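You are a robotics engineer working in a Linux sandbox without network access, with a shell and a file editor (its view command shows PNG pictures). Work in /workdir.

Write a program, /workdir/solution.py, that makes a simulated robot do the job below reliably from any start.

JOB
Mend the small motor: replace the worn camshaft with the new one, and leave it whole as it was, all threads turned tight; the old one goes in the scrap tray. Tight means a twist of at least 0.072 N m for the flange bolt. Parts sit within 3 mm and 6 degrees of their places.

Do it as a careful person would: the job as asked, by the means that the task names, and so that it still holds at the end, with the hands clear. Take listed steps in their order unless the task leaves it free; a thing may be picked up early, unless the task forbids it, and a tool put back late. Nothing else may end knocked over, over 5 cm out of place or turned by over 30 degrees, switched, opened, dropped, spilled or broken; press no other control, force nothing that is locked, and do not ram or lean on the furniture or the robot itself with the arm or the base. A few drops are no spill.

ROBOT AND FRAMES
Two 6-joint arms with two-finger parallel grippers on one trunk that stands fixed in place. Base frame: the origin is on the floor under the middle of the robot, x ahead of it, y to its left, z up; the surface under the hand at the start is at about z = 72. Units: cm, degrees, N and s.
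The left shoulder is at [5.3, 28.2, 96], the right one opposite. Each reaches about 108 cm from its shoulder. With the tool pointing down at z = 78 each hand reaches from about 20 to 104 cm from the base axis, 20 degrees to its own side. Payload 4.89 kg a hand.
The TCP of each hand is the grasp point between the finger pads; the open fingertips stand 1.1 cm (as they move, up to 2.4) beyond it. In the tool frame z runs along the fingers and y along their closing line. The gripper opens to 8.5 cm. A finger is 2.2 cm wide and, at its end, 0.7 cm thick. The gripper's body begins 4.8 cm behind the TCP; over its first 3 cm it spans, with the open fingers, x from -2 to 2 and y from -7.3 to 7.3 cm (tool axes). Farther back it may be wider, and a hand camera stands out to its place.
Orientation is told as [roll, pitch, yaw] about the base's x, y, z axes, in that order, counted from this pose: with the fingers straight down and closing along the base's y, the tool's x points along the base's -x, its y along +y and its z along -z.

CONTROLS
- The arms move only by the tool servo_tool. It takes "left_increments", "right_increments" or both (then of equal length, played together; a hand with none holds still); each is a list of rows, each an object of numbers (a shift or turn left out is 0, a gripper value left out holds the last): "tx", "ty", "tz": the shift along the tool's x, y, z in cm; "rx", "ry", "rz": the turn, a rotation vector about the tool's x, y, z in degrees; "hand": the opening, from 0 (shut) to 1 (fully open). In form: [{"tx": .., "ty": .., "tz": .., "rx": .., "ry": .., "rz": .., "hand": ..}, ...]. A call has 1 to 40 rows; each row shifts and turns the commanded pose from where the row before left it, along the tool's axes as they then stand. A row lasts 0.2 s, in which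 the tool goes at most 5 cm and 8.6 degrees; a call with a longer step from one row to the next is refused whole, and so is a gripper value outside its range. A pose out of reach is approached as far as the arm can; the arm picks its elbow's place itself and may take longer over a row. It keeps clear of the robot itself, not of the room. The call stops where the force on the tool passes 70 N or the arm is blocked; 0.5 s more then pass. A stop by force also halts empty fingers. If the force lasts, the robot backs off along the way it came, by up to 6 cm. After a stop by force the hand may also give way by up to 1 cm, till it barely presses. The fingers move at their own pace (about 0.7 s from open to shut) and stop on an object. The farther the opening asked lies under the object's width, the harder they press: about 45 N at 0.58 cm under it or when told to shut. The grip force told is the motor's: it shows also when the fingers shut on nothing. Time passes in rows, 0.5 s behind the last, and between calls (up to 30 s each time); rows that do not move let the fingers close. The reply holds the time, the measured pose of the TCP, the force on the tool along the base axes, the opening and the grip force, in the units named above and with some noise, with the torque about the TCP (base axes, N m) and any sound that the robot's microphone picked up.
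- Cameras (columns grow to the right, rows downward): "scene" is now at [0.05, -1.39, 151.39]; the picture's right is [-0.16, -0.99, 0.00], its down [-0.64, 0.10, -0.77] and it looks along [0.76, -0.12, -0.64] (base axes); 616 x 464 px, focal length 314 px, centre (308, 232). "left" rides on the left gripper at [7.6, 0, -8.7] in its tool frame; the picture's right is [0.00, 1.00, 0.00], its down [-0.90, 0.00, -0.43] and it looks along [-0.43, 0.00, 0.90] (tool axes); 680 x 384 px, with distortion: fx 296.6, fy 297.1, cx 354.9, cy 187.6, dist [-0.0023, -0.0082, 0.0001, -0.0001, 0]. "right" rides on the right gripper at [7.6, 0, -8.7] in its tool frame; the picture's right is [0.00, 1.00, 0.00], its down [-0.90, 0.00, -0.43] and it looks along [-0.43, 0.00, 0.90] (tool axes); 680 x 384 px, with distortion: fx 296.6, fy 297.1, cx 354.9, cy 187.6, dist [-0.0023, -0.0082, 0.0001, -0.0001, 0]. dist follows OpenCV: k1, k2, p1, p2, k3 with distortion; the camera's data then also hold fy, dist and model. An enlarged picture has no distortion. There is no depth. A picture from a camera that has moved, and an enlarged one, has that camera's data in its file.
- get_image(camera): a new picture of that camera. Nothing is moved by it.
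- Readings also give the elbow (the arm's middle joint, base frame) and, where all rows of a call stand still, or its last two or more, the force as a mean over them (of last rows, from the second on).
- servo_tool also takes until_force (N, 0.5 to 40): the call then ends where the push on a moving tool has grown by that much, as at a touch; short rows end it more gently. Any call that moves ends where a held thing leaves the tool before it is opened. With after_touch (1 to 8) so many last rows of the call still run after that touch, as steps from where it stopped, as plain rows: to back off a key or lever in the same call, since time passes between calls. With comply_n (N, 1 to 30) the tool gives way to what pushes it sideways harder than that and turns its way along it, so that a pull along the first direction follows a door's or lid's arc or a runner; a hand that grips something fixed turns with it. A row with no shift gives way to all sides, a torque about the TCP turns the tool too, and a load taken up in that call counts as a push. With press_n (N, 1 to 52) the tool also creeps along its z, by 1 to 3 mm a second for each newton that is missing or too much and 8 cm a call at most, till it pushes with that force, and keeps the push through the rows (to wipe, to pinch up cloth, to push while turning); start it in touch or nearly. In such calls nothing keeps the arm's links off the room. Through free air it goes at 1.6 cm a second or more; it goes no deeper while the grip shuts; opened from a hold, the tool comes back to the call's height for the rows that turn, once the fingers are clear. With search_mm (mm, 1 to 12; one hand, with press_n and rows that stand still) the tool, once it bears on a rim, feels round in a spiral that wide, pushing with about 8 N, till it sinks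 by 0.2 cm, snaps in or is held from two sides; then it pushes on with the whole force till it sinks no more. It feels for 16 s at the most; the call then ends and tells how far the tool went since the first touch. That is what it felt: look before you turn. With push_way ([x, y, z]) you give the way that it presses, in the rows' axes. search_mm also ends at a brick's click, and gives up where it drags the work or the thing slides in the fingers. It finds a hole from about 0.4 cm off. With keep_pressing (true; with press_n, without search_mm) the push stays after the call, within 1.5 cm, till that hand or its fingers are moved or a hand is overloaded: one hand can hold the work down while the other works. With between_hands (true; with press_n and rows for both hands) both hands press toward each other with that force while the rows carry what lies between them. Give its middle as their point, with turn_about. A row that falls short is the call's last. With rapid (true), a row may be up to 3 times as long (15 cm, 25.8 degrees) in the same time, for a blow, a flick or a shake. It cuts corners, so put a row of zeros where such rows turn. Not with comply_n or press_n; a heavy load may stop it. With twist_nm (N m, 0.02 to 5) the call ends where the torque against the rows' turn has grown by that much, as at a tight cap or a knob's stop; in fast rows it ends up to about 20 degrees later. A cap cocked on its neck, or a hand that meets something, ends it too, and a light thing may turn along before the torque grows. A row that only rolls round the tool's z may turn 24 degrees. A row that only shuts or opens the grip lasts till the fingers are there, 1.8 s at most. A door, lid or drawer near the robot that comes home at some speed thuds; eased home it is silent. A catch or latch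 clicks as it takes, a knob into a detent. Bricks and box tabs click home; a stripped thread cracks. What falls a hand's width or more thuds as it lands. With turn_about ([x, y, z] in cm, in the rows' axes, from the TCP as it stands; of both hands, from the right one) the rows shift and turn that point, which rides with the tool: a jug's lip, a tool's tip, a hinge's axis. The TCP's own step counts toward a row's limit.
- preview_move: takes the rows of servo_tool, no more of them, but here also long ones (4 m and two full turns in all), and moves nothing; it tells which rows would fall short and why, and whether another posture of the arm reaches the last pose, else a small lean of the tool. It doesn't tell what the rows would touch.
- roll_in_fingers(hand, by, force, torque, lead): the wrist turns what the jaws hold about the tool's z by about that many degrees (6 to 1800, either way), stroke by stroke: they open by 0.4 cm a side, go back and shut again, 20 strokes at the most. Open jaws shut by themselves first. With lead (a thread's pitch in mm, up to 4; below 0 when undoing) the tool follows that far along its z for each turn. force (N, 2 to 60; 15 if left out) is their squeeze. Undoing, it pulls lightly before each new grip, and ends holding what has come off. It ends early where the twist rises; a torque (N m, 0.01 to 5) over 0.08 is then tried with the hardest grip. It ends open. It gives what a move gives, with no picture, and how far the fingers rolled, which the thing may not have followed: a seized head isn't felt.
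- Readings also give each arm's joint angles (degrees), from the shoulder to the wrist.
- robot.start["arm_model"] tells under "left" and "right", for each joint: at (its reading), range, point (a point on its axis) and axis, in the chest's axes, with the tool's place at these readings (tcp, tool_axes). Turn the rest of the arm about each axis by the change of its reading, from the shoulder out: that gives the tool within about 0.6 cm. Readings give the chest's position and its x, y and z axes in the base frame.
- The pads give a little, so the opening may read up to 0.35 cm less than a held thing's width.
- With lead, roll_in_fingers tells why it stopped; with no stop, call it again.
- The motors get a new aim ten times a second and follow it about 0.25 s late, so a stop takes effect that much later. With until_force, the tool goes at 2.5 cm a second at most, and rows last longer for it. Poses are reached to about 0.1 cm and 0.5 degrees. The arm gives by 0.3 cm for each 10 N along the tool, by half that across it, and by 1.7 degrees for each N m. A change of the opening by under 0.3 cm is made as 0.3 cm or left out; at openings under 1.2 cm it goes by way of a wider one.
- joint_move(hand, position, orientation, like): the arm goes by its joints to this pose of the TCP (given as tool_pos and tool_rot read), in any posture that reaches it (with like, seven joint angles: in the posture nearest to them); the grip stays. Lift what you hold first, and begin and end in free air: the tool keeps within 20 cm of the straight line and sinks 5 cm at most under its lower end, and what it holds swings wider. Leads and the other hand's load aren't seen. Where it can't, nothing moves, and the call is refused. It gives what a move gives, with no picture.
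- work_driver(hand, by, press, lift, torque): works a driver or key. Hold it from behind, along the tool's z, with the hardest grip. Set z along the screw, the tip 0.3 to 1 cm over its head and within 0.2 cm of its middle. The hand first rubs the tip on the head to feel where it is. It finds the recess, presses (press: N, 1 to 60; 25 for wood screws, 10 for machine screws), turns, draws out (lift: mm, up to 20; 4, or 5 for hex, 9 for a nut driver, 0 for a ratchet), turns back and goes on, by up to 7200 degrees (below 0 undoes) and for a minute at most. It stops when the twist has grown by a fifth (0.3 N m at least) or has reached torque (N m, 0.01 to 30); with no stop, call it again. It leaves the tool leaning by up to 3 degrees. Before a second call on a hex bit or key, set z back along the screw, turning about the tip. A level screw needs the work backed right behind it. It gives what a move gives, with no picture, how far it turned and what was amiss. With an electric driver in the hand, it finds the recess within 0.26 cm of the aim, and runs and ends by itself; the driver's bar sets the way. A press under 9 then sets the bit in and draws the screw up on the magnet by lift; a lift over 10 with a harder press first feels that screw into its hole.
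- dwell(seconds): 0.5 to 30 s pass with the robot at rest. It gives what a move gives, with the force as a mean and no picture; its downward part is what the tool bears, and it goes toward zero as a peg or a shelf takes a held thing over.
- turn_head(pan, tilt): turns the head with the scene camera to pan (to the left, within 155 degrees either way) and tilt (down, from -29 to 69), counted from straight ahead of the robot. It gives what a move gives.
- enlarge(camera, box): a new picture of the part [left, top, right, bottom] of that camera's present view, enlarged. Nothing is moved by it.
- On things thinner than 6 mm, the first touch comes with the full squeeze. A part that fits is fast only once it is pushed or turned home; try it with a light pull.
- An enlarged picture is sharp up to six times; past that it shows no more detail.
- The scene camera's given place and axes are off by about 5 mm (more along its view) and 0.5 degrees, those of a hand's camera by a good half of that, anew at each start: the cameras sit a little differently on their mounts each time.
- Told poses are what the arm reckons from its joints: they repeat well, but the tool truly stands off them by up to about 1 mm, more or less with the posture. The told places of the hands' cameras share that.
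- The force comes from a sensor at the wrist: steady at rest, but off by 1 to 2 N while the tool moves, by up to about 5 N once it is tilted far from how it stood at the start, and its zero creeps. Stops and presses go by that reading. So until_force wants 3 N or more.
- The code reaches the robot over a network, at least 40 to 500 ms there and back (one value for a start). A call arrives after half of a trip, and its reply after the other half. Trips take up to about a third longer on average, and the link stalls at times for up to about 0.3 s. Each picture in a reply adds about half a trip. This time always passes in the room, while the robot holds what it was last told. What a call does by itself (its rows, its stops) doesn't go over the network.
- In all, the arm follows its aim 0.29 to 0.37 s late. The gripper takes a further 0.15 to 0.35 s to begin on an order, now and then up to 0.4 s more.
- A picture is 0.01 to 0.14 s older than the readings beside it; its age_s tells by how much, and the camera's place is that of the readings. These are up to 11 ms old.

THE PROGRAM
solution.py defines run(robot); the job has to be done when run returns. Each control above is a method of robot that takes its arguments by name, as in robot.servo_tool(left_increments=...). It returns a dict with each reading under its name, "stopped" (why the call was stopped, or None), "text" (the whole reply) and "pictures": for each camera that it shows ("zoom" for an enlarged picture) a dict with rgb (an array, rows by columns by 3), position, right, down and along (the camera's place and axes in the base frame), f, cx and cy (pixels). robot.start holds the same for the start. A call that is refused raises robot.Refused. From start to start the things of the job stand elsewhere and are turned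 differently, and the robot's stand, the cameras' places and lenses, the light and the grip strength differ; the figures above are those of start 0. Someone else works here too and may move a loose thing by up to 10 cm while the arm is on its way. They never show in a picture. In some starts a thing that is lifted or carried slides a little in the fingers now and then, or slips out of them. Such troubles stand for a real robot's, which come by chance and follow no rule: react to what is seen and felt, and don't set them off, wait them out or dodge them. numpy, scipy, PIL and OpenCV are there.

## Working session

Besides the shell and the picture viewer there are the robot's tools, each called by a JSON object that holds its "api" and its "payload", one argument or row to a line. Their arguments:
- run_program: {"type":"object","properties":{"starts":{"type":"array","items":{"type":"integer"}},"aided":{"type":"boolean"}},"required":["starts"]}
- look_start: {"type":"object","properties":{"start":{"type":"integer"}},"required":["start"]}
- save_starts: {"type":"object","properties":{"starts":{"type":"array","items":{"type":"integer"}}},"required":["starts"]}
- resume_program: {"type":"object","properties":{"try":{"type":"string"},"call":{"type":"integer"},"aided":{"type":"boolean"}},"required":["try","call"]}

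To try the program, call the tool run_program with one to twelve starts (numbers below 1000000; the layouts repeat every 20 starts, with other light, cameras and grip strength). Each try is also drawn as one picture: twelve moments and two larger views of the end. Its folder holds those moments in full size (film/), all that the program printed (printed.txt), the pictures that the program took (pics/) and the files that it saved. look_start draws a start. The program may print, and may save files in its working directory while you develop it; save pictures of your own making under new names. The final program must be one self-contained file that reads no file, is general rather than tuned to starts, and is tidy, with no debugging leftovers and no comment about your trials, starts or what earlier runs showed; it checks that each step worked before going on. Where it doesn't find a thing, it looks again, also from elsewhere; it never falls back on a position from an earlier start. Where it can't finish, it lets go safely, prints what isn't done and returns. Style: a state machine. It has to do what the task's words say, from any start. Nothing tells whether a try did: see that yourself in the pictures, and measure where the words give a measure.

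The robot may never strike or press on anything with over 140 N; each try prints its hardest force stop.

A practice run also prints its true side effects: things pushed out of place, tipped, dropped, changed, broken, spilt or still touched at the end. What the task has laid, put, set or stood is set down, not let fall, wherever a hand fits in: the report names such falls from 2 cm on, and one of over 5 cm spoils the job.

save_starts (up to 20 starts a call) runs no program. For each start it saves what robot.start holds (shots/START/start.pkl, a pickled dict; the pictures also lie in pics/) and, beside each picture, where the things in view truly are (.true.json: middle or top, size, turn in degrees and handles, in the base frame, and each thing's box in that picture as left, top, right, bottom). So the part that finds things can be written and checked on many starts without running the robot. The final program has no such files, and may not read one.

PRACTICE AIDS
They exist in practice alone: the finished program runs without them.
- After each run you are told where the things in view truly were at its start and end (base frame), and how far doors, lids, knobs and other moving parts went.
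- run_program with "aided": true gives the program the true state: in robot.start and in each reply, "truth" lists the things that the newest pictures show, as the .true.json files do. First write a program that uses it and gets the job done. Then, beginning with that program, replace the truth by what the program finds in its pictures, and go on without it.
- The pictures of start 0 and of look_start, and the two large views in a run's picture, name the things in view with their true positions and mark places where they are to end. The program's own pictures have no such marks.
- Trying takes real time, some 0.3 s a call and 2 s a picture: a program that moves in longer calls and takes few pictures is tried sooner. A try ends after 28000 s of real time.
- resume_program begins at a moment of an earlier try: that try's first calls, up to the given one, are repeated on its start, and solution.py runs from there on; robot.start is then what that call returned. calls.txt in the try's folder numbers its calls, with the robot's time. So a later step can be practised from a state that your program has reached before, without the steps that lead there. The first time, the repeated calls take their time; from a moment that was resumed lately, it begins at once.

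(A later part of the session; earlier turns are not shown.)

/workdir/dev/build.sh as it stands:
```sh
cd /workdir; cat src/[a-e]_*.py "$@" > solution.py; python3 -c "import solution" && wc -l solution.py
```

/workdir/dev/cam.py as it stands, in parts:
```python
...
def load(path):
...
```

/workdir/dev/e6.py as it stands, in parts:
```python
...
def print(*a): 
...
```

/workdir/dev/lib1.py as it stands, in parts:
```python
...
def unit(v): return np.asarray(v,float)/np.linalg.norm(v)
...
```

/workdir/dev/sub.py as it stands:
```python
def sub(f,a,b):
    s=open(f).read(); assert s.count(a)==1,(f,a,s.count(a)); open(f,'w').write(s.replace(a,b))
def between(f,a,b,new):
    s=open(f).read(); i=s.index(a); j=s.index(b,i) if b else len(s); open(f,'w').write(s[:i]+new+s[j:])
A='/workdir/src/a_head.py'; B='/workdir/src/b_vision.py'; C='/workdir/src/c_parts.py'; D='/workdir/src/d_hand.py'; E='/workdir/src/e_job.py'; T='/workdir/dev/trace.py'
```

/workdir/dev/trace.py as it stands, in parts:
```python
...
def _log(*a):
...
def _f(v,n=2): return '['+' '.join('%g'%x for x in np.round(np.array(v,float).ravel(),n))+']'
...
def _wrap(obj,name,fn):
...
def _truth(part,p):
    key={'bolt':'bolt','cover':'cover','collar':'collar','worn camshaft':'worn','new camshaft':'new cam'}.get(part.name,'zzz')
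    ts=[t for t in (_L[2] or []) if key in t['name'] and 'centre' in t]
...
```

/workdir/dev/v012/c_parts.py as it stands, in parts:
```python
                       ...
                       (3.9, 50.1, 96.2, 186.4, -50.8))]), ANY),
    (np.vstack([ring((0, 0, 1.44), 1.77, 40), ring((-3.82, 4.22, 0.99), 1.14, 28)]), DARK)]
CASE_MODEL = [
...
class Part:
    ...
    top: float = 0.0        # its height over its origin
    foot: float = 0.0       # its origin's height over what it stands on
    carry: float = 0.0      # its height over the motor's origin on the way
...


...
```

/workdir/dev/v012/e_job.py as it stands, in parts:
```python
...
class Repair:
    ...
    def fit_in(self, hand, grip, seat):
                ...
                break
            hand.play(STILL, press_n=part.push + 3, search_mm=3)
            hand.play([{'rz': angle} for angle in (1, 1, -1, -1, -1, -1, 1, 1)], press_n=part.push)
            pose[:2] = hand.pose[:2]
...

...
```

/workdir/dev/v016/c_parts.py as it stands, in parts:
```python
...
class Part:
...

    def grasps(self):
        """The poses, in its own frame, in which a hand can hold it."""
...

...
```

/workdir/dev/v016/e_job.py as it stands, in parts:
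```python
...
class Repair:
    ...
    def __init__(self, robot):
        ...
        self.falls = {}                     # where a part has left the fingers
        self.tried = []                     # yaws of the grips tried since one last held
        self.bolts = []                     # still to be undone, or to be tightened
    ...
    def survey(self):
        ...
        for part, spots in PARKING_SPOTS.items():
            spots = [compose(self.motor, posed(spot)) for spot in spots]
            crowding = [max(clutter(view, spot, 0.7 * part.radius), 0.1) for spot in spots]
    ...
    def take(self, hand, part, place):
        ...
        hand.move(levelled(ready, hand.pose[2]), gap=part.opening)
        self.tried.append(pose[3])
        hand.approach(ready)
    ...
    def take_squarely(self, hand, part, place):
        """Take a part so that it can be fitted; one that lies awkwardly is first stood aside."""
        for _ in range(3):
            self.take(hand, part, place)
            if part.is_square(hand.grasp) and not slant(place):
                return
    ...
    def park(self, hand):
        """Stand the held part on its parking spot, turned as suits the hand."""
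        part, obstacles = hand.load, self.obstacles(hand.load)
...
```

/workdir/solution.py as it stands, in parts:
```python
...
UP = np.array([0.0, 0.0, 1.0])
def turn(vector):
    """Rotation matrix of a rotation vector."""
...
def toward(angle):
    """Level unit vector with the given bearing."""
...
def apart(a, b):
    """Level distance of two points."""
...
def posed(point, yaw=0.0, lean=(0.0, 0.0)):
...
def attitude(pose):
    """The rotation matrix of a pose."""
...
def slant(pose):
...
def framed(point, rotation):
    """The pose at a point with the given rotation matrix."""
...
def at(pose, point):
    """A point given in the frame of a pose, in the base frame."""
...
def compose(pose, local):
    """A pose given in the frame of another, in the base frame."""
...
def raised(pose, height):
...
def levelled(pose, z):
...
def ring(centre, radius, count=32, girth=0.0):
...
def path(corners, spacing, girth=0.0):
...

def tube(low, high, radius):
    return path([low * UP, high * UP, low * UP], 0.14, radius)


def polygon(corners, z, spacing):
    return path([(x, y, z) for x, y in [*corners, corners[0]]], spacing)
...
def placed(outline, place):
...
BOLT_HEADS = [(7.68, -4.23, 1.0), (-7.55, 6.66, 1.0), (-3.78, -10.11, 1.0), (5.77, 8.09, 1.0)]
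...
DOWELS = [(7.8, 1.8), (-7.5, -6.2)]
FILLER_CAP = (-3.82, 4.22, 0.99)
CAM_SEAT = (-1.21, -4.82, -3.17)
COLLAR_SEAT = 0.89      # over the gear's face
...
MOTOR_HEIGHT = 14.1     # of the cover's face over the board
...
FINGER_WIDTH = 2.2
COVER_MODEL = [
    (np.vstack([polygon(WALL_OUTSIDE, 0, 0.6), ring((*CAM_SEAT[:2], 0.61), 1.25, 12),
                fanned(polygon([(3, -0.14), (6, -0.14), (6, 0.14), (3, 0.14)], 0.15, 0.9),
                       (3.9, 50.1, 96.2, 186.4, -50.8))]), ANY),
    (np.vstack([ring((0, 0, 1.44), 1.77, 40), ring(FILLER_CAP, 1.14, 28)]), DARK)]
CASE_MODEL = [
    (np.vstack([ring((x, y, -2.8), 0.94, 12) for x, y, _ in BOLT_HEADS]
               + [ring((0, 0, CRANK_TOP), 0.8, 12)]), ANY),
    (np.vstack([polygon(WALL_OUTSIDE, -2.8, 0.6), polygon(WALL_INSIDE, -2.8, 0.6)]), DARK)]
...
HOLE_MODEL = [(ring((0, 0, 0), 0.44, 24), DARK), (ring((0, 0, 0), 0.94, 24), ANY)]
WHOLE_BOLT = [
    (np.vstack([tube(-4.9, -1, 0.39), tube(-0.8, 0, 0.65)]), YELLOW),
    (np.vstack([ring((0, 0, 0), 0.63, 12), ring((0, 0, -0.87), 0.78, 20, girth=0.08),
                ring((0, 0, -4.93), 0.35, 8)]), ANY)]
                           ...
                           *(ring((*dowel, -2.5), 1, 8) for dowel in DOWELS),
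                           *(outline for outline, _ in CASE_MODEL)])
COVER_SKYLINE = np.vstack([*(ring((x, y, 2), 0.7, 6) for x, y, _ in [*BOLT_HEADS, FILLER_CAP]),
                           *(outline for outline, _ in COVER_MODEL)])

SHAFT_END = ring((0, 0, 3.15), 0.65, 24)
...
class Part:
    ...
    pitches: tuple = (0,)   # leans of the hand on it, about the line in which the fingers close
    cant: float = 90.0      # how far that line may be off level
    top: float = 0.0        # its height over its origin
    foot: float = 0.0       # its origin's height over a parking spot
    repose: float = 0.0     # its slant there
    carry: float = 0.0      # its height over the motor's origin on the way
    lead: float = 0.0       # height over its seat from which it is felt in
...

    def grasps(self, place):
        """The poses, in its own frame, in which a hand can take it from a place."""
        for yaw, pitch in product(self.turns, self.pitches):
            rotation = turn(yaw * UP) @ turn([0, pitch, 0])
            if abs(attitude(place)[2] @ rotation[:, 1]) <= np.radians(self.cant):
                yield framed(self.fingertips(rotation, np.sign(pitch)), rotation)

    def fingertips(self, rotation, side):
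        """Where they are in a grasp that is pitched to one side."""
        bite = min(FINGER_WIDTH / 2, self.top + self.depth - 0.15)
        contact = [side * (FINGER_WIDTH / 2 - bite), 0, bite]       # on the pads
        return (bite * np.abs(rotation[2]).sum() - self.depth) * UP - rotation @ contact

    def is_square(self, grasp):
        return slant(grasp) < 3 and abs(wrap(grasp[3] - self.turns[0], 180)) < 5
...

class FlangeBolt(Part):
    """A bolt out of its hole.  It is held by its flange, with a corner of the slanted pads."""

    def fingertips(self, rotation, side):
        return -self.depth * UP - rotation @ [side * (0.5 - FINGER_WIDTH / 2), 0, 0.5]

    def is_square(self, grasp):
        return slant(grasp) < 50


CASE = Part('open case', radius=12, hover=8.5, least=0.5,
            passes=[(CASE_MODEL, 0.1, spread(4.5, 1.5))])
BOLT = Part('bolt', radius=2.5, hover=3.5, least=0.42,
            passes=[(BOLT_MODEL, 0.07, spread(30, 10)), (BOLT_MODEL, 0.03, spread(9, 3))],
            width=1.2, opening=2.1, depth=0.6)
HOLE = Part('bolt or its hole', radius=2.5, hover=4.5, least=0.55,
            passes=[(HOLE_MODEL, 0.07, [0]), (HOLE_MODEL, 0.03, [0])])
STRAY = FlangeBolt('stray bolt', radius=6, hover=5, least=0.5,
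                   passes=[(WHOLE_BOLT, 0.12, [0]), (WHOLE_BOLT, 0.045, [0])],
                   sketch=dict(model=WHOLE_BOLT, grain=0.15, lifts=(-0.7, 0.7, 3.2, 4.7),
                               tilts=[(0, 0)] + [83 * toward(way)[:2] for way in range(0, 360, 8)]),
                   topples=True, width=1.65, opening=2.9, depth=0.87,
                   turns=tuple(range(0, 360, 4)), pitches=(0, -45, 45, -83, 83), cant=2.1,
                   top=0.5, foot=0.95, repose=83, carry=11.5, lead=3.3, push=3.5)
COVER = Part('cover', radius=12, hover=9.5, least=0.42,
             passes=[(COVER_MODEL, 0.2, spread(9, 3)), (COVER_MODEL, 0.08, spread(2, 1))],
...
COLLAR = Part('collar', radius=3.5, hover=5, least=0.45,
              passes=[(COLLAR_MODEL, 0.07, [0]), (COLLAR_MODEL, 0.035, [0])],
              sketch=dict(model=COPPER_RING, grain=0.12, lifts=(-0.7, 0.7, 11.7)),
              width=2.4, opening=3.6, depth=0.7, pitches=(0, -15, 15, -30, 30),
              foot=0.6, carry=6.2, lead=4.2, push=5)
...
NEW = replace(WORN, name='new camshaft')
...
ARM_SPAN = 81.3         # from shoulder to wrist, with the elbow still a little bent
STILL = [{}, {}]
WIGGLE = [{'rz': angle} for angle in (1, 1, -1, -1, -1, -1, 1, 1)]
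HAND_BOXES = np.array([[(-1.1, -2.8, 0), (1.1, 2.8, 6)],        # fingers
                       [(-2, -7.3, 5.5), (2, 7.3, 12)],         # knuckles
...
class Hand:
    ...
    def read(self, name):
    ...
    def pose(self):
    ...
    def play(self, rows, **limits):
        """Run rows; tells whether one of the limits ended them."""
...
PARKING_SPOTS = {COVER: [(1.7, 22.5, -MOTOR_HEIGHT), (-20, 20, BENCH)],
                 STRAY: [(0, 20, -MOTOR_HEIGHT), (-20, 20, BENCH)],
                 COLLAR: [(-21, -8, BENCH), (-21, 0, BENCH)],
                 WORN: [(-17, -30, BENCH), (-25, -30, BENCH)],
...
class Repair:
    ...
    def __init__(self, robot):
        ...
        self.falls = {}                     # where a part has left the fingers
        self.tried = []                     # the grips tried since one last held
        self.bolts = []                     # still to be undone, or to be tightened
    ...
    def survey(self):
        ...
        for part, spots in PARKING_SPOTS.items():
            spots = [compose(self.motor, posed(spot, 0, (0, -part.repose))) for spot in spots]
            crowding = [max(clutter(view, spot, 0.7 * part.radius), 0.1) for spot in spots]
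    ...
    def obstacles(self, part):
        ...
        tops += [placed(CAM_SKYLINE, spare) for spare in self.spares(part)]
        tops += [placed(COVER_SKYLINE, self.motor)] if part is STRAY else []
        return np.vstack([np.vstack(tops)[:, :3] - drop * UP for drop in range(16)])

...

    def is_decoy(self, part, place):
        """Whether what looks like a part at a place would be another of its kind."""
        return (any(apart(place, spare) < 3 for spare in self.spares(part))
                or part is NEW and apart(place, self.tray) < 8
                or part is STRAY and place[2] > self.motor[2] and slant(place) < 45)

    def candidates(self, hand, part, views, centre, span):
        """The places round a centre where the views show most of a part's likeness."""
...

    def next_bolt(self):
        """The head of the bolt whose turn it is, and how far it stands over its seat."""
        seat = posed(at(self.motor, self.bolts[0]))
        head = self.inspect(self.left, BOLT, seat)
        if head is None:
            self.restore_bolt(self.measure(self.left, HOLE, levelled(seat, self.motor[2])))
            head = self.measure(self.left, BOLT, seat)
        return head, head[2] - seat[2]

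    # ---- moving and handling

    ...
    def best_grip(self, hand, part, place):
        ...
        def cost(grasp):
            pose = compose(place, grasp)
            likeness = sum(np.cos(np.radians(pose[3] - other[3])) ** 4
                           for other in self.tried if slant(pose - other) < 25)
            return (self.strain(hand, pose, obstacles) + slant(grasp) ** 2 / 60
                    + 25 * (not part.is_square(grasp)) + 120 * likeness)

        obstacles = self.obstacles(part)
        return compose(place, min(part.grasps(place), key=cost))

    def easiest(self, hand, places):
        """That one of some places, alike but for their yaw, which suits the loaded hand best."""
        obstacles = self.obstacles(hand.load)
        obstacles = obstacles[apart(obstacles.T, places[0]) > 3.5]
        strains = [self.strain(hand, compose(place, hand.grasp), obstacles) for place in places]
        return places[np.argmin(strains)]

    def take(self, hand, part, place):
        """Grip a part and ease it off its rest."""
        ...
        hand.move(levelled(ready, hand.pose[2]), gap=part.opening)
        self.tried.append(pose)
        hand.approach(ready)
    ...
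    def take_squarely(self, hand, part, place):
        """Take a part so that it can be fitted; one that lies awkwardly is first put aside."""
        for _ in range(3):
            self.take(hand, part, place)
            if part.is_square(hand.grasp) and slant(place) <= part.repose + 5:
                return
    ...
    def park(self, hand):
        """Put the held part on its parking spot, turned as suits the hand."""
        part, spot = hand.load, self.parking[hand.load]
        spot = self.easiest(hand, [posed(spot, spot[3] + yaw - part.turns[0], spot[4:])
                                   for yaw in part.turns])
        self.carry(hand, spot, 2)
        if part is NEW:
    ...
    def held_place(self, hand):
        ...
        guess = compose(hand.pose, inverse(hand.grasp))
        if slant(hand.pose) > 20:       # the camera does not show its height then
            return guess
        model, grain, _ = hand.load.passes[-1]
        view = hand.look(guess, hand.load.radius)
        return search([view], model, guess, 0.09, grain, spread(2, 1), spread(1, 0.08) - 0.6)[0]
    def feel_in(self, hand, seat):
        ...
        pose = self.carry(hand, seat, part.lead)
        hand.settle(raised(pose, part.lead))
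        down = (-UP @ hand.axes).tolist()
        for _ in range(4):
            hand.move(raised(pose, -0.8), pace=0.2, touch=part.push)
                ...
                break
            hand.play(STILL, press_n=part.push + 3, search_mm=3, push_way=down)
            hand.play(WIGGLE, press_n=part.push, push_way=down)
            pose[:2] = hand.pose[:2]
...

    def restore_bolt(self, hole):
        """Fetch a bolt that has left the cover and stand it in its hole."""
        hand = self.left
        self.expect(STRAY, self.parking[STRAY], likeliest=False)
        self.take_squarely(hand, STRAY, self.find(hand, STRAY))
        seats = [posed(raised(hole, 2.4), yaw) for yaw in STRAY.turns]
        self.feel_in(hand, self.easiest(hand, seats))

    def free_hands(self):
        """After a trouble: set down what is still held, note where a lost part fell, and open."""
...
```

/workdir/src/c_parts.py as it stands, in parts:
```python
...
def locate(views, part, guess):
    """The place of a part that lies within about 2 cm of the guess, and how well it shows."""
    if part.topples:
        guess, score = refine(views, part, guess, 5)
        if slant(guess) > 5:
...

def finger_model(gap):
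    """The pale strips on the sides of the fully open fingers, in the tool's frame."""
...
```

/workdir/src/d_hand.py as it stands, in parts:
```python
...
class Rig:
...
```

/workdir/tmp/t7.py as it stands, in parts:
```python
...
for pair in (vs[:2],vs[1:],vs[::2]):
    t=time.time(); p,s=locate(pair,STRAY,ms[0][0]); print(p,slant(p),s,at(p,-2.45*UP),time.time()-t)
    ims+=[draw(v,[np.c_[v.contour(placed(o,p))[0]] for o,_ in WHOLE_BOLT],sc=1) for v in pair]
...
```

View /workdir/tmp/m1.png

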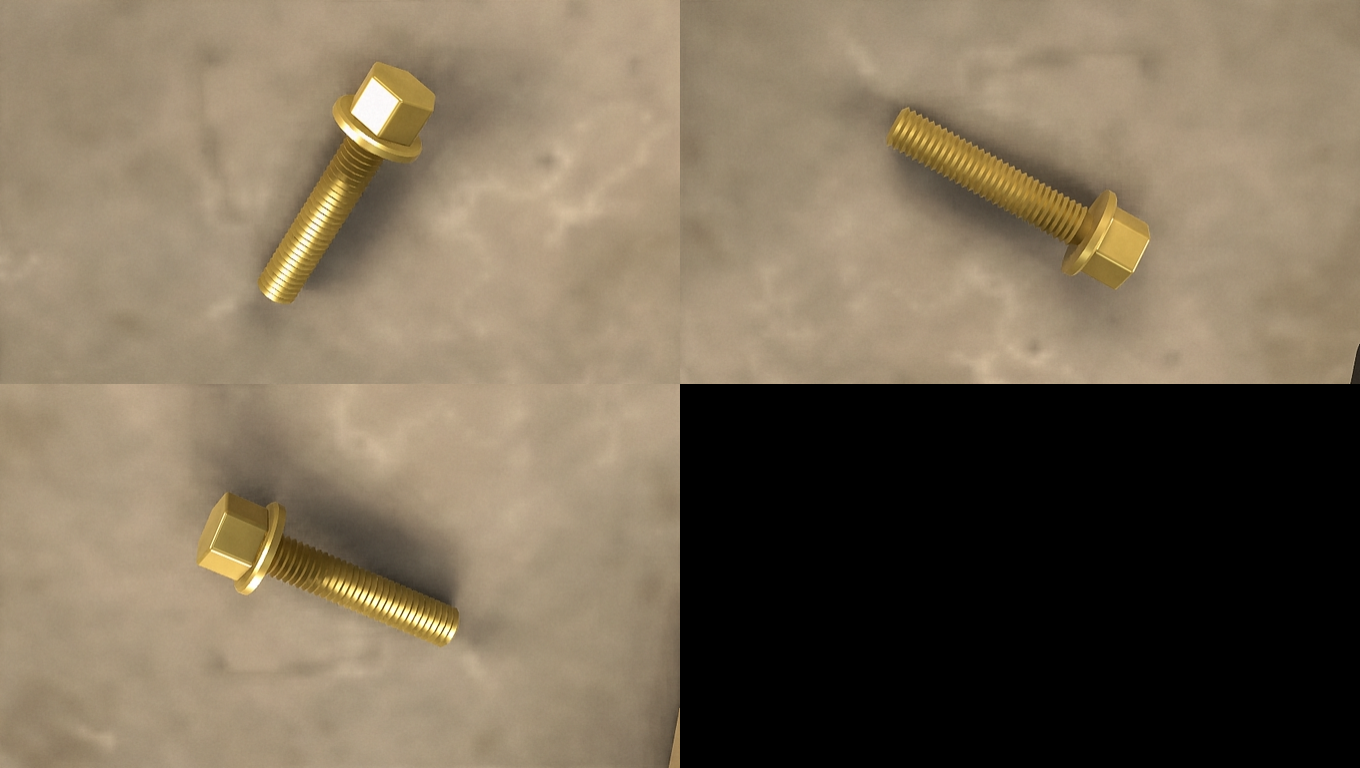

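```bash
cd /workdir; for f in a_head b_vision c_parts d_hand e_job; do diff -q src/$f.py dev/v016/$f.py; done; cat > tmp/ed1.py <<'X'
exec(open('dev/sub.py').read())
sub(B,"""def polygon(""","""def tube(low, high, radius):
    return path([low * UP, high * UP, low * UP], 0.14, radius)


def polygon(""")
sub(C,"""                           *(outline for outline, _ in CASE_MODEL)])
""","""                           *(outline for outline, _ in CASE_MODEL)])
COVER_SKYLINE = np.vstack([*(ring((x, y, 2), 0.7, 6) for x, y, _ in [*BOLT_HEADS, FILLER_CAP]),
                           *(outline for outline, _ in COVER_MODEL)])
""")
sub(C,"ring((-3.82, 4.22, 0.99), 1.14, 28)","ring(FILLER_CAP, 1.14, 28)")
sub(C,"""CAM_SEAT = (""","""FILLER_CAP = (-3.82, 4.22, 0.99)
CAM_SEAT = (""")
sub(C,"""    top: float = 0.0  ""","""    cant: float = 90.0      # how far that line may be off level
    top: float = 0.0  """)
sub(C,"""    carry: float = 0.0 ""","""    repose: float = 0.0     # its slant there
    carry: float = 0.0 """)
sub(C,"its origin's height over what it stands on","its origin's height over a parking spot")
between(C,"    def grasps(self):","    def is_square",'''    def grasps(self, place):
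        """The poses, in its own frame, in which a hand can take it from a place."""
        for yaw, pitch in product(self.turns, self.pitches):
            rotation = turn(yaw * UP) @ turn([0, pitch, 0])
            if abs(attitude(place)[2] @ rotation[:, 1]) <= np.radians(self.cant):
                yield framed(self.fingertips(rotation, np.sign(pitch)), rotation)

    def fingertips(self, rotation, side):
        """Where they are in a grasp that is pitched to one side."""
        bite = min(FINGER_WIDTH / 2, self.top + self.depth - 0.15)
        contact = [side * (FINGER_WIDTH / 2 - bite), 0, bite]       # on the pads
        return (bite * np.abs(rotation[2]).sum() - self.depth) * UP - rotation @ contact

''')
sub(C,'''

CASE = Part(''','''

class FlangeBolt(Part):
    """A bolt out of its hole.  It is held by its flange, with a corner of the slanted pads."""

    def fingertips(self, rotation, side):
        return -self.depth * UP - rotation @ [side * (0.5 - FINGER_WIDTH / 2), 0, 0.5]

    def is_square(self, grasp):
        return slant(grasp) < 50


CASE = Part(''')
sub(C,"""COVER = Part(""","""HOLE = Part('bolt or its hole', radius=2.5, hover=4.5, least=0.55,
            passes=[(HOLE_MODEL, 0.07, [0]), (HOLE_MODEL, 0.03, [0])])
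STRAY = FlangeBolt('stray bolt', radius=6, hover=5, least=0.5,
                   passes=[(WHOLE_BOLT, 0.12, [0]), (WHOLE_BOLT, 0.045, [0])],
                   sketch=dict(model=WHOLE_BOLT, grain=0.15, lifts=(-0.7, 0.7, 3.2, 4.7),
                               tilts=[(0, 0)] + [83 * toward(way)[:2] for way in range(0, 360, 8)]),
                   topples=True, width=1.65, opening=2.9, depth=0.87,
                   turns=tuple(range(0, 360, 4)), pitches=(0, -45, 45, -83, 83), cant=2.1,
                   top=0.5, foot=0.95, repose=83, carry=11.5, lead=3.3, push=3.5)
COVER = Part(""")

sub(E,"""                 COLLAR: [(-21""","""                 STRAY: [(0, 20, -MOTOR_HEIGHT), (-20, 20, BENCH)],
                 COLLAR: [(-21""")
sub(E,"compose(self.motor, posed(spot)) for spot","compose(self.motor, posed(spot, 0, (0, -part.repose))) for spot")
sub(E,"# yaws of the grips tried since one last held","# the grips tried since one last held")
sub(E,"""        return np.vstack([np.vstack(tops)""","""        tops += [placed(COVER_SKYLINE, self.motor)] if part is STRAY else []
        return np.vstack([np.vstack(tops)""")
between(E,"    def next_bolt(self):","    # ---- moving and handling",'''    def next_bolt(self):
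        """The head of the bolt whose turn it is, and how far it stands over its seat."""
        seat = posed(at(self.motor, self.bolts[0]))
        head = self.inspect(self.left, BOLT, seat)
        if head is None:
            self.restore_bolt(self.measure(self.left, HOLE, levelled(seat, self.motor[2])))
            head = self.measure(self.left, BOLT, seat)
        return head, head[2] - seat[2]

''')
between(E,"            return (self.strain(hand, pose, obstacles) + slant(grasp)","    def take(self",'''            likeness = sum(np.cos(np.radians(pose[3] - other[3])) ** 4
                           for other in self.tried if slant(pose - other) < 25)
            return (self.strain(hand, pose, obstacles) + slant(grasp) ** 2 / 60
                    + 25 * (not part.is_square(grasp)) + 120 * likeness)

        obstacles = self.obstacles(part)
        return compose(place, min(part.grasps(place), key=cost))

    def easiest(self, hand, places):
        """That one of some places, alike but for their yaw, which suits the loaded hand best."""
        obstacles = self.obstacles(hand.load)
        obstacles = obstacles[apart(obstacles.T, places[0]) > 3.5]
        strains = [self.strain(hand, compose(place, hand.grasp), obstacles) for place in places]
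        return places[np.argmin(strains)]

''')
sub(E,"self.tried.append(pose[3])","self.tried.append(pose)")
sub(E,"if part.is_square(hand.grasp) and not slant(place):","if part.is_square(hand.grasp) and slant(place) <= part.repose + 5:")
sub(E,"is first stood aside","is first put aside")
between(E,'''        """Stand the held part on its parking spot''',"        self.carry(hand, spot, 2)",'''        """Put the held part on its parking spot, turned as suits the hand."""
        part, spot = hand.load, self.parking[hand.load]
        spot = self.easiest(hand, [posed(spot, spot[3] + yaw - part.turns[0], spot[4:])
                                   for yaw in part.turns])
''')
sub(E,'''        model, grain, _ = hand.load.passes[-1]
''','''        if slant(hand.pose) > 20:       # the camera does not show its height then
            return guess
        model, grain, _ = hand.load.passes[-1]
''')
sub(E,"hand.play(STILL, press_n=part.push + 3, search_mm=3)","hand.play(STILL, press_n=part.push + 3, search_mm=3, push_way=down)")
sub(E,"""            hand.play([{'rz': angle} for angle in (1, 1, -1, -1, -1, -1, 1, 1)], press_n=part.push)""",
"""            hand.play(WIGGLE, press_n=part.push, push_way=down)""")
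sub(E,"""        hand.settle(raised(pose, part.lead))
""","""        hand.settle(raised(pose, part.lead))
        down = (-UP @ hand.axes).tolist()
""")
sub(D,"""STILL = [{}, {}]
""","""STILL = [{}, {}]
WIGGLE = [{'rz': angle} for angle in (1, 1, -1, -1, -1, -1, 1, 1)]
""")
sub(E,'''    def free_hands(self):''','''    def restore_bolt(self, hole):
        """Fetch a bolt that has left the cover and stand it in its hole."""
        hand = self.left
        self.expect(STRAY, self.parking[STRAY], likeliest=False)
        self.take_squarely(hand, STRAY, self.find(hand, STRAY))
        seats = [posed(raised(hole, 2.4), yaw) for yaw in STRAY.turns]
        self.feel_in(hand, self.easiest(hand, seats))

    def free_hands(self):''')
between(E,"    def is_decoy(self","    def candidates",'''    def is_decoy(self, part, place):
        """Whether what looks like a part at a place would be another of its kind."""
        return (any(apart(place, spare) < 3 for spare in self.spares(part))
                or part is NEW and apart(place, self.tray) < 8
                or part is STRAY and place[2] > self.motor[2] and slant(place) < 45)

''')
X
python3 tmp/ed1.py; sh dev/build.sh; awk 'length>100' solution.py; python3 tmp/t7.py
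```

```text
Files src/c_parts.py and dev/v016/c_parts.py differ
1322 solution.py
1.430387020111084
[ 59.    37.7   76.9    0.   -41.5  -71.88] 0.6671640872955322
[ 57.35  40.1   73.     0.   -41.5  -71.88] 0.605396752174084
[77.9  30.35 74.4   0.    0.    0.  ] 0.5684557511256292
[62.15  37.55  73.     0.    36.385 74.6  ] 0.5556955979420588
[64.25  33.95  78.4    0.    46.413 68.81 ] 0.5516338256689218
[ 56.673  39.761  75.364   0.    -26.351 -58.89 ] 64.51700464594775 0.5089281774484194 [58.692 38.858 74.31 ] 0.5302700996398926
[ 57.601  38.792  75.888   0.    -30.405 -62.264] 69.29147702442535 0.2518426434208567 [59.66  37.786 75.022] 0.5431842803955078
[ 57.003  39.784  75.143   0.    -27.342 -56.558] 62.8202077095124 0.2670633838726924 [58.965 38.835 74.024] 0.5243997573852539
(array([69.29, 35.09, 76.3 ,  0.  ,  0.  ,  0.  ]), np.float64(0.8535147507985433))
```

```bash
cd /workdir; sed -i 's/ms\[0\]\[0\]/ms[1][0]/' tmp/t7.py; cat >> tmp/t7.py <<'E'
for p,s in islice(matches(vs[:2],guess=posed([59,37.7,73.7]),span=3.5,**STRAY.sketch),4): print(p,s)
E
python3 tmp/t7.py
```

```text
1.48240327835083
[ 59.    37.7   76.9    0.   -41.5  -71.88] 0.6671640872955322
[ 57.35  40.1   73.     0.   -41.5  -71.88] 0.605396752174084
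[77.9  30.35 74.4   0.    0.    0.  ] 0.5684557511256292
[62.15  37.55  73.     0.    36.385 74.6  ] 0.5556955979420588
[64.25  33.95  78.4    0.    46.413 68.81 ] 0.5516338256689218
[ 56.852  40.208  73.287   0.    -45.12  -77.238] 89.45104220792415 0.5529929537039536 [58.967 38.972 73.263] 0.6196599006652832
[ 57.242  40.237  73.103   0.    -40.146 -71.697] 82.17182294182777 0.6624452001773393 [59.36  39.051 72.769] 0.6197688579559326
[ 56.979  40.223  72.862   0.    -39.788 -72.349] 82.56787624608265 0.6873336205115685 [59.108 39.052 72.546] 0.6374554634094238
(array([69.29, 35.09, 76.3 ,  0.  ,  0.  ,  0.  ]), np.float64(0.8535147507985433))
[ 57.05  40.25  73.     0.   -41.5  -71.88] 0.6423344749670763
[61.7   36.95  74.4    0.    46.413 68.81 ] 0.5049869280595046
[58.1  38.75 76.9   0.    0.    0.  ] 0.36558551627856034
[60.05  37.7   74.4    0.    55.538 61.681] 0.3483939514710353
```

View /workdir/tmp/m1.png

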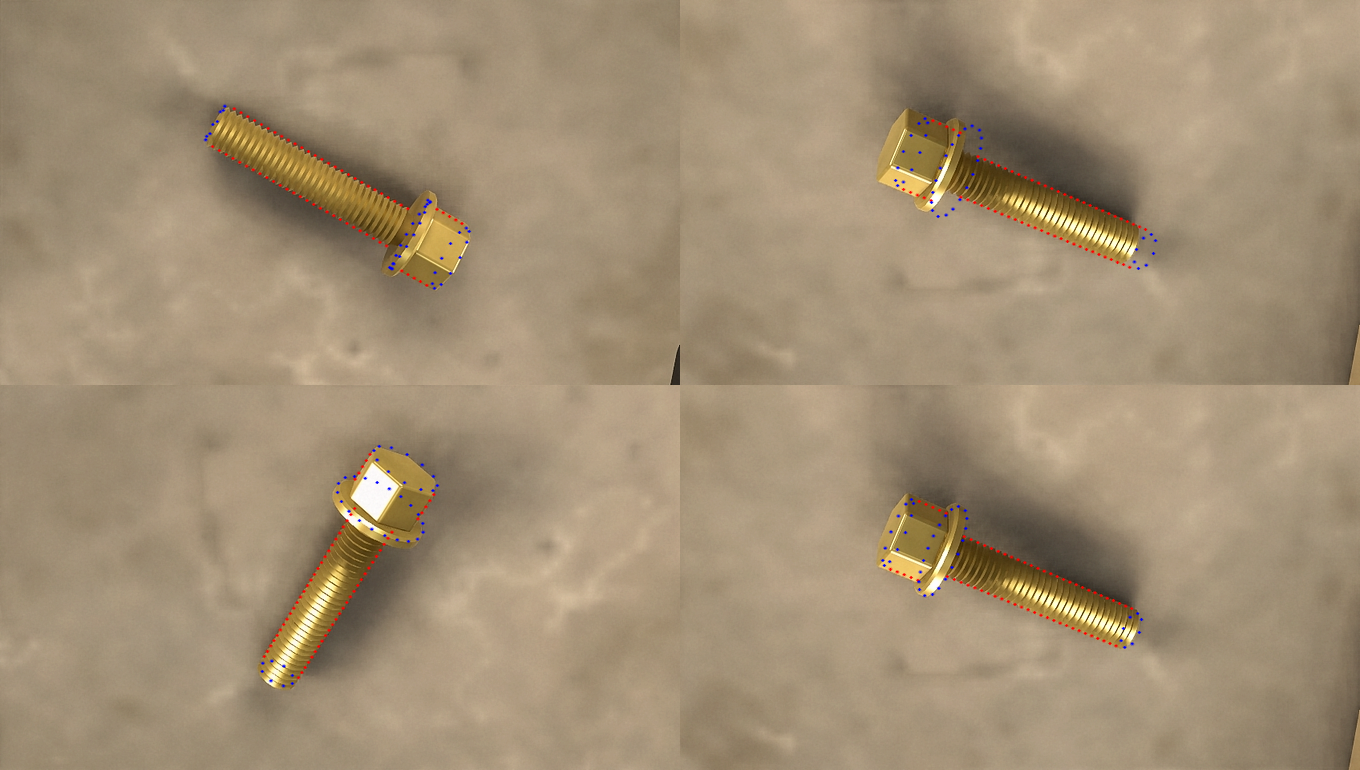

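```bash
cd /workdir; python3 - <<'X'
exec(open('dev/sub.py').read())
between(C,"    if part.topples:\n","def finger_model",'''    rest = 0
    if part.topples:
        guess, score = refine(views, part, guess, 5)
        rest = part.repose if slant(guess) > part.repose / 2 else 0
        if abs(slant(guess) - rest) > 5:
            return guess, score
    return refine(views, part, posed(guess, guess[3], rest * unit(guess[4:])), 0)


''')
sub(T,"key={'bolt':'bolt',","key={'bolt':'bolt','stray bolt':'bolt',")
X
cat > dev/hook_bolt.py <<'E'


def _hook(job):
    rnd=np.random.default_rng(int(abs(job.rig.reading['pictures']['scene']['rgb'].astype(float).sum()))%10**9); U=rnd.uniform
    one=BOLT_HEADS[rnd.integers(4)]; S={'n':0,'out':False}
    def cal(old,s):
        r=old(s); s.bolts=[one]; return r
    def drop(old,s):
        s.bolts=[one]; h=s.left
        if not S['out']:
            head,_=s.next_bolt(); sp=Spanner(h,head); h.grip(0)
            if h.move(levelled(h.pose,h.pose[2]+4.5),pace=.3,touch=8): _log('PULL STUCK')
            h.rise(s.motor[2]+11)
            b=BOLT_HEADS[rnd.integers(4)]
            p=at(s.motor,np.array([1.7,22.5,0])+b+[U(-3,3),U(-3,3),0]) if U()<.8 else at(s.motor,np.array(b)*1.15)
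            h.move(h.pose_at(levelled(posed(p),s.motor[2]+11),h.heading(p))); h.grip(3); _log('INJECT',_f(p-s.motor[:3]))
            S['out']=True; s.rig.call('dwell',seconds=15); s.places.pop(STRAY,None)
        s.next_bolt(); S['out']=False; S['n']+=1; print('restored')
        return State.REMOVE_COVER if S['n']<3 else State.TIGHTEN_BOLT
    _wrap(Repair,'calibrate',cal); _wrap(Repair,'remove_cover',drop)
ATTEMPTS=4
E
sh dev/build.sh dev/trace.py dev/hook_bolt.py
```

```text
1415 solution.py
```

{"api": "run_program", "payload": {
  "starts": [60,61,62,63,74,75,79,64],
  "aided": true
}}

```text
start 60: the program ran to its end; ended at 2123 s after 900 calls; force stops 0; side effects: none; picture: runs/021_start60/film.png
truly, at the start (base frame, cm): new camshaft middle [75.5, -17.5, 78.7], turned 10.0 degrees; side cover middle [80.4, 5.0, 87.4], turned -90.0 degrees; flange bolt middle [72.8, 12.7, 86.1], turned -90.0 degrees; flange bolt middle [76.5, -4.1, 86.1], turned -90.0 degrees; flange bolt middle [86.1, 14.1, 86.1], turned -90.0 degrees; scrap tray top [91.5, -23.2, 73.9], turned -90.0 degrees; small motor middle [81.5, 2.4, 82.7], turned -90.0 degrees
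truly, at the end (base frame, cm): new camshaft middle [75.5, -17.5, 78.7], turned 10.0 degrees; side cover middle [80.4, 5.0, 87.4], turned -90.0 degrees; flange bolt middle [71.7, 34.9, 75.9], turned 161.0 degrees; flange bolt middle [76.5, -4.1, 86.1], turned -90.0 degrees; flange bolt middle [86.1, 14.1, 86.1], turned -90.0 degrees; scrap tray top [91.5, -23.2, 73.9], turned -90.0 degrees
Trying to take off the cover: something is in the way of the left hand.
Trying to take off the cover: something is in the way of the left hand.
Trying to take off the cover: something is in the way of the left hand.
Trying to take off the cover: something is in the way of the left hand.
Not done: take off the cover; take off the thrust collar; lay the worn camshaft in the scrap tray; fit the new camshaft; put the thrust collar back; put the cover back; tighten the bolts.

start 61: the program ran to its end; ended at 1922 s after 895 calls; force stops 0; side effects: none; picture: runs/021_start61/film.png
truly, at the start (base frame, cm): new camshaft middle [65.5, -12.5, 78.7], turned 10.0 degrees; side cover middle [70.4, 10.0, 87.4], turned -90.0 degrees; flange bolt middle [62.8, 17.6, 86.1], turned -90.0 degrees; flange bolt middle [66.5, 0.9, 86.1], turned -90.0 degrees; flange bolt middle [78.0, 6.8, 86.1], turned -90.0 degrees; flange bolt middle [76.1, 19.1, 86.1], turned -90.0 degrees; scrap tray top [81.5, -18.2, 73.9], turned -90.0 degrees; small motor middle [71.5, 7.4, 82.7], turned -90.0 degrees; wire brush middle [74.0, -35.0, 74.0], turned -6.0 degrees; scrap tray middle [81.5, -18.2, 75.1], turned -90.0 degrees; engine board middle [76.5, 8.0, 74.4], turned -90.0 degrees
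truly, at the end (base frame, cm): new camshaft middle [65.5, -12.5, 78.7], turned 11.0 degrees; side cover middle [70.4, 10.0, 87.4], turned -90.0 degrees; flange bolt middle [66.5, 0.9, 86.1], turned -90.0 degrees; flange bolt middle [56.9, -14.4, 72.7], turned -88.0 degrees; scrap tray top [81.5, -18.2, 73.9], turned -90.0 degrees; wire brush middle [74.0, -35.0, 74.0], turned -6.0 degrees; scrubbing brush middle [83.7, -48.0, 76.2], turned 5.0 degrees; small motor middle [71.5, 7.4, 82.7], turned -90.0 degrees; rubber mallet middle [58.0, -66.0, 74.9], turned -2.0 degrees
restored
Trying to take off the cover: something is in the way of the left hand.
restored
Trying to take off the cover: something is in the way of the left hand.
Trying to take off the cover: something is in the way of the left hand.
Trying to take off the cover: something is in the way of the left hand.
Not done: take off the cover; take off the thrust collar; lay the worn camshaft in the scrap tray; fit the new camshaft; put the thrust collar back; put the cover back; tighten the bolts.

start 62: the program ran to its end; ended at 2125 s after 906 calls; force stops 0; side effects: none; picture: runs/021_start62/film.png
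truly, at the start (base frame, cm): new camshaft middle [70.5, -17.5, 78.7], turned 10.0 degrees; side cover middle [75.4, 5.0, 87.4], turned -90.0 degrees; flange bolt middle [67.8, 12.6, 86.1], turned -90.0 degrees; flange bolt middle [71.5, -4.1, 86.1], turned -90.0 degrees; flange bolt middle [83.0, 1.8, 86.1], turned -90.0 degrees; flange bolt middle [81.1, 14.1, 86.1], turned -90.0 degrees; scrap tray top [86.5, -23.2, 73.9], turned -90.0 degrees; wire brush middle [79.0, -40.0, 74.0], turned -6.0 degrees; scrap tray middle [86.5, -23.2, 75.1], turned -90.0 degrees; small motor middle [76.5, 2.4, 82.7], turned -90.0 degrees
truly, at the end (base frame, cm): new camshaft middle [70.5, -17.5, 78.7], turned 10.0 degrees; side cover middle [75.4, 5.0, 87.4], turned -90.0 degrees; flange bolt middle [71.5, -4.1, 86.1], turned -90.0 degrees; flange bolt middle [83.0, 1.8, 86.1], turned -90.0 degrees; flange bolt middle [83.0, 27.2, 75.9], turned 124.0 degrees; scrap tray top [86.5, -23.2, 73.9], turned -90.0 degrees; wire brush middle [79.0, -40.0, 74.0], turned -6.0 degrees
Trying to take off the cover: something is in the way of the left hand.
Trying to take off the cover: something is in the way of the left hand.
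Trying to take off the cover: something is in the way of the left hand.
Trying to take off the cover: something is in the way of the left hand.
Not done: take off the cover; take off the thrust collar; lay the worn camshaft in the scrap tray; fit the new camshaft; put the thrust collar back; put the cover back; tighten the bolts.

start 63: the program ran to its end; ended at 2115 s after 915 calls; force stops 0; side effects: none; picture: runs/021_start63/film.png
truly, at the start (base frame, cm): new camshaft middle [70.5, -17.5, 78.7], turned 10.0 degrees; side cover middle [75.4, 5.0, 87.4], turned -90.0 degrees; flange bolt middle [67.8, 12.6, 86.1], turned -90.0 degrees; flange bolt middle [71.5, -4.1, 86.1], turned -90.0 degrees; flange bolt middle [83.0, 1.8, 86.1], turned -90.0 degrees; flange bolt middle [81.1, 14.1, 86.1], turned -90.0 degrees; scrap tray top [86.5, -23.2, 73.9], turned -90.0 degrees; small motor middle [76.5, 2.4, 82.7], turned -90.0 degrees; wire brush middle [79.0, -40.0, 74.0], turned -6.0 degrees; engine board middle [81.5, 3.0, 74.4], turned -90.0 degrees; scrubbing brush middle [88.7, -53.0, 76.2], turned 5.0 degrees; scrap tray middle [86.5, -23.2, 75.1], turned -90.0 degrees
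truly, at the end (base frame, cm): new camshaft middle [70.5, -17.5, 78.7], turned 10.0 degrees; side cover middle [75.4, 5.0, 87.4], turned -90.0 degrees; flange bolt middle [71.5, -4.1, 86.1], turned -90.0 degrees; flange bolt middle [86.7, 23.2, 75.9], turned -69.0 degrees; scrap tray top [86.5, -23.2, 73.9], turned -90.0 degrees; wire brush middle [79.0, -40.0, 74.0], turned -6.0 degrees
Trying to take off the cover: something is in the way of the left hand.
Trying to take off the cover: something is in the way of the left hand.
Trying to take off the cover: something is in the way of the left hand.
Trying to take off the cover: something is in the way of the left hand.
Not done: take off the cover; take off the thrust collar; lay the worn camshaft in the scrap tray; fit the new camshaft; put the thrust collar back; put the cover back; tighten the bolts.

start 74: the program ran to its end; ended at 749 s after 363 calls; force stops 0; side effects: none; picture: runs/021_start74/film.png
truly, at the start (base frame, cm): new camshaft middle [75.5, -17.5, 78.7], turned 10.0 degrees; side cover middle [80.4, 5.0, 87.4], turned -90.0 degrees; flange bolt middle [72.8, 12.6, 86.1], turned -90.0 degrees; flange bolt middle [88.0, 1.8, 86.1], turned -90.0 degrees; flange bolt middle [86.1, 14.1, 86.1], turned -90.0 degrees; scrap tray top [91.5, -23.2, 73.9], turned -90.0 degrees; small motor middle [81.5, 2.4, 82.7], turned -90.0 degrees
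truly, at the end (base frame, cm): new camshaft middle [75.5, -17.5, 78.7], turned 10.0 degrees; side cover middle [80.4, 5.0, 87.4], turned -90.0 degrees; flange bolt middle [72.8, 12.6, 86.1], turned -90.0 degrees; flange bolt middle [76.5, -4.1, 86.1], turned -90.0 degrees; flange bolt middle [88.0, 1.8, 86.1], turned -90.0 degrees; flange bolt middle [83.8, 25.8, 74.2], turned 107.0 degrees; scrap tray top [91.5, -23.2, 73.9], turned -90.0 degrees
Trying to take off the cover: the stray bolt is no longer where it was.
Trying to take off the cover: the stray bolt is no longer where it was.
Trying to take off the cover: the stray bolt is no longer where it was.
Trying to take off the cover: the stray bolt is no longer where it was.
Not done: take off the cover; take off the thrust collar; lay the worn camshaft in the scrap tray; fit the new camshaft; put the thrust collar back; put the cover back; tighten the bolts.

start 75: the program ran to its end; ended at 2140 s after 943 calls; force stops 0; side effects: none; picture: runs/021_start75/film.png
truly, at the start (base frame, cm): new camshaft middle [70.5, -22.5, 78.7], turned 10.0 degrees; side cover middle [75.4, 0.0, 87.4], turned -90.0 degrees; flange bolt middle [67.8, 7.6, 86.1], turned -90.0 degrees; flange bolt middle [71.5, -9.1, 86.1], turned -90.0 degrees; flange bolt middle [83.0, -3.2, 86.1], turned -90.0 degrees; flange bolt middle [81.1, 9.1, 86.1], turned -90.0 degrees; scrap tray top [86.5, -28.2, 73.9], turned -90.0 degrees; small motor middle [76.5, -2.6, 82.7], turned -90.0 degrees
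truly, at the end (base frame, cm): new camshaft middle [70.5, -22.5, 78.7], turned 10.0 degrees; side cover middle [75.4, 0.0, 87.4], turned -90.0 degrees; flange bolt middle [71.5, -9.1, 86.1], turned -90.0 degrees; flange bolt middle [83.0, -3.2, 86.1], turned -90.0 degrees; flange bolt middle [87.6, 22.2, 75.9], turned 110.0 degrees; scrap tray top [86.5, -28.2, 73.9], turned -90.0 degrees; wire brush middle [79.0, -45.0, 74.0], turned -6.0 degrees
restored
Trying to take off the cover: the stray bolt slipped out of the fingers.
restored
Trying to take off the cover: something is in the way of the left hand.
Trying to take off the cover: something is in the way of the left hand.
Trying to take off the cover: something is in the way of the left hand.
Not done: take off the cover; take off the thrust collar; lay the worn camshaft in the scrap tray; fit the new camshaft; put the thrust collar back; put the cover back; tighten the bolts.

start 79: the program ran to its end; ended at 1800 s after 855 calls; force stops 0; side effects: none; picture: runs/021_start79/film.png
truly, at the start (base frame, cm): new camshaft middle [65.5, -22.5, 78.7], turned 10.0 degrees; side cover middle [70.4, 0.0, 87.4], turned -90.0 degrees; flange bolt middle [62.8, 7.7, 86.1], turned -90.0 degrees; flange bolt middle [66.5, -9.1, 86.1], turned -90.0 degrees; flange bolt middle [78.0, -3.2, 86.1], turned -90.0 degrees; flange bolt middle [76.1, 9.1, 86.1], turned -90.0 degrees; scrap tray top [81.5, -28.2, 73.9], turned -90.0 degrees; small motor middle [71.5, -2.6, 82.7], turned -90.0 degrees; wire brush middle [74.0, -45.0, 74.0], turned -6.0 degrees; engine board middle [76.5, -2.0, 74.4], turned -90.0 degrees
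truly, at the end (base frame, cm): new camshaft middle [65.5, -22.5, 78.7], turned 10.0 degrees; side cover middle [70.4, 0.0, 87.4], turned -90.0 degrees; flange bolt middle [66.5, -9.1, 86.1], turned -90.0 degrees; flange bolt middle [63.4, 32.5, 75.9], turned 34.0 degrees; flange bolt middle [76.1, 9.1, 86.1], turned -90.0 degrees; scrap tray top [81.5, -28.2, 73.9], turned -90.0 degrees; wire brush middle [74.0, -45.0, 74.0], turned -6.0 degrees; scrap tray middle [81.5, -28.2, 75.1], turned -90.0 degrees
Trying to take off the cover: something is in the way of the left hand.
Trying to take off the cover: something is in the way of the left hand.
Trying to take off the cover: something is in the way of the left hand.
Trying to take off the cover: something is in the way of the left hand.
Not done: take off the cover; take off the thrust collar; lay the worn camshaft in the scrap tray; fit the new camshaft; put the thrust collar back; put the cover back; tighten the bolts.

start 64: the program ran to its end; ended at 2260 s after 1076 calls; force stops 0; side effects: none; picture: runs/021_start64/film.png
truly, at the start (base frame, cm): new camshaft middle [70.5, -17.5, 78.7], turned 10.0 degrees; side cover middle [75.4, 5.0, 87.4], turned -90.0 degrees; flange bolt middle [67.8, 12.6, 86.1], turned -90.0 degrees; flange bolt middle [71.5, -4.1, 86.1], turned -90.0 degrees; flange bolt middle [83.0, 1.8, 86.1], turned -90.0 degrees; flange bolt middle [81.1, 14.1, 86.1], turned -90.0 degrees; scrap tray top [86.5, -23.2, 73.9], turned -90.0 degrees; wire brush middle [79.0, -40.0, 74.0], turned -6.0 degrees; small motor middle [76.5, 2.4, 82.7], turned -90.0 degrees; scrap tray middle [86.5, -23.2, 75.1], turned -90.0 degrees; scrubbing brush middle [88.7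, -53.0, 76.2], turned 5.0 degrees; engine board middle [81.5, 3.0, 74.4], turned -90.0 degrees
truly, at the end (base frame, cm): new camshaft middle [70.5, -17.5, 78.7], turned 10.0 degrees; side cover middle [75.4, 5.0, 87.4], turned -90.0 degrees; flange bolt middle [84.3, 37.4, 75.9], turned -174.0 degrees; flange bolt middle [83.0, 1.8, 86.1], turned -90.0 degrees; flange bolt middle [81.1, 14.1, 86.1], turned -90.0 degrees; scrap tray top [86.5, -23.2, 73.9], turned -90.0 degrees; wire brush middle [79.0, -40.0, 74.0], turned -6.0 degrees
Trying to take off the cover: the stray bolt slipped out of the fingers.
restored
restored
Trying to take off the cover: something is in the way of the left hand.
Trying to take off the cover: something is in the way of the left hand.
Trying to take off the cover: something is in the way of the left hand.
Not done: take off the cover; take off the thrust collar; lay the worn camshaft in the scrap tray; fit the new camshaft; put the thrust collar back; put the cover back; tighten the bolts.
```

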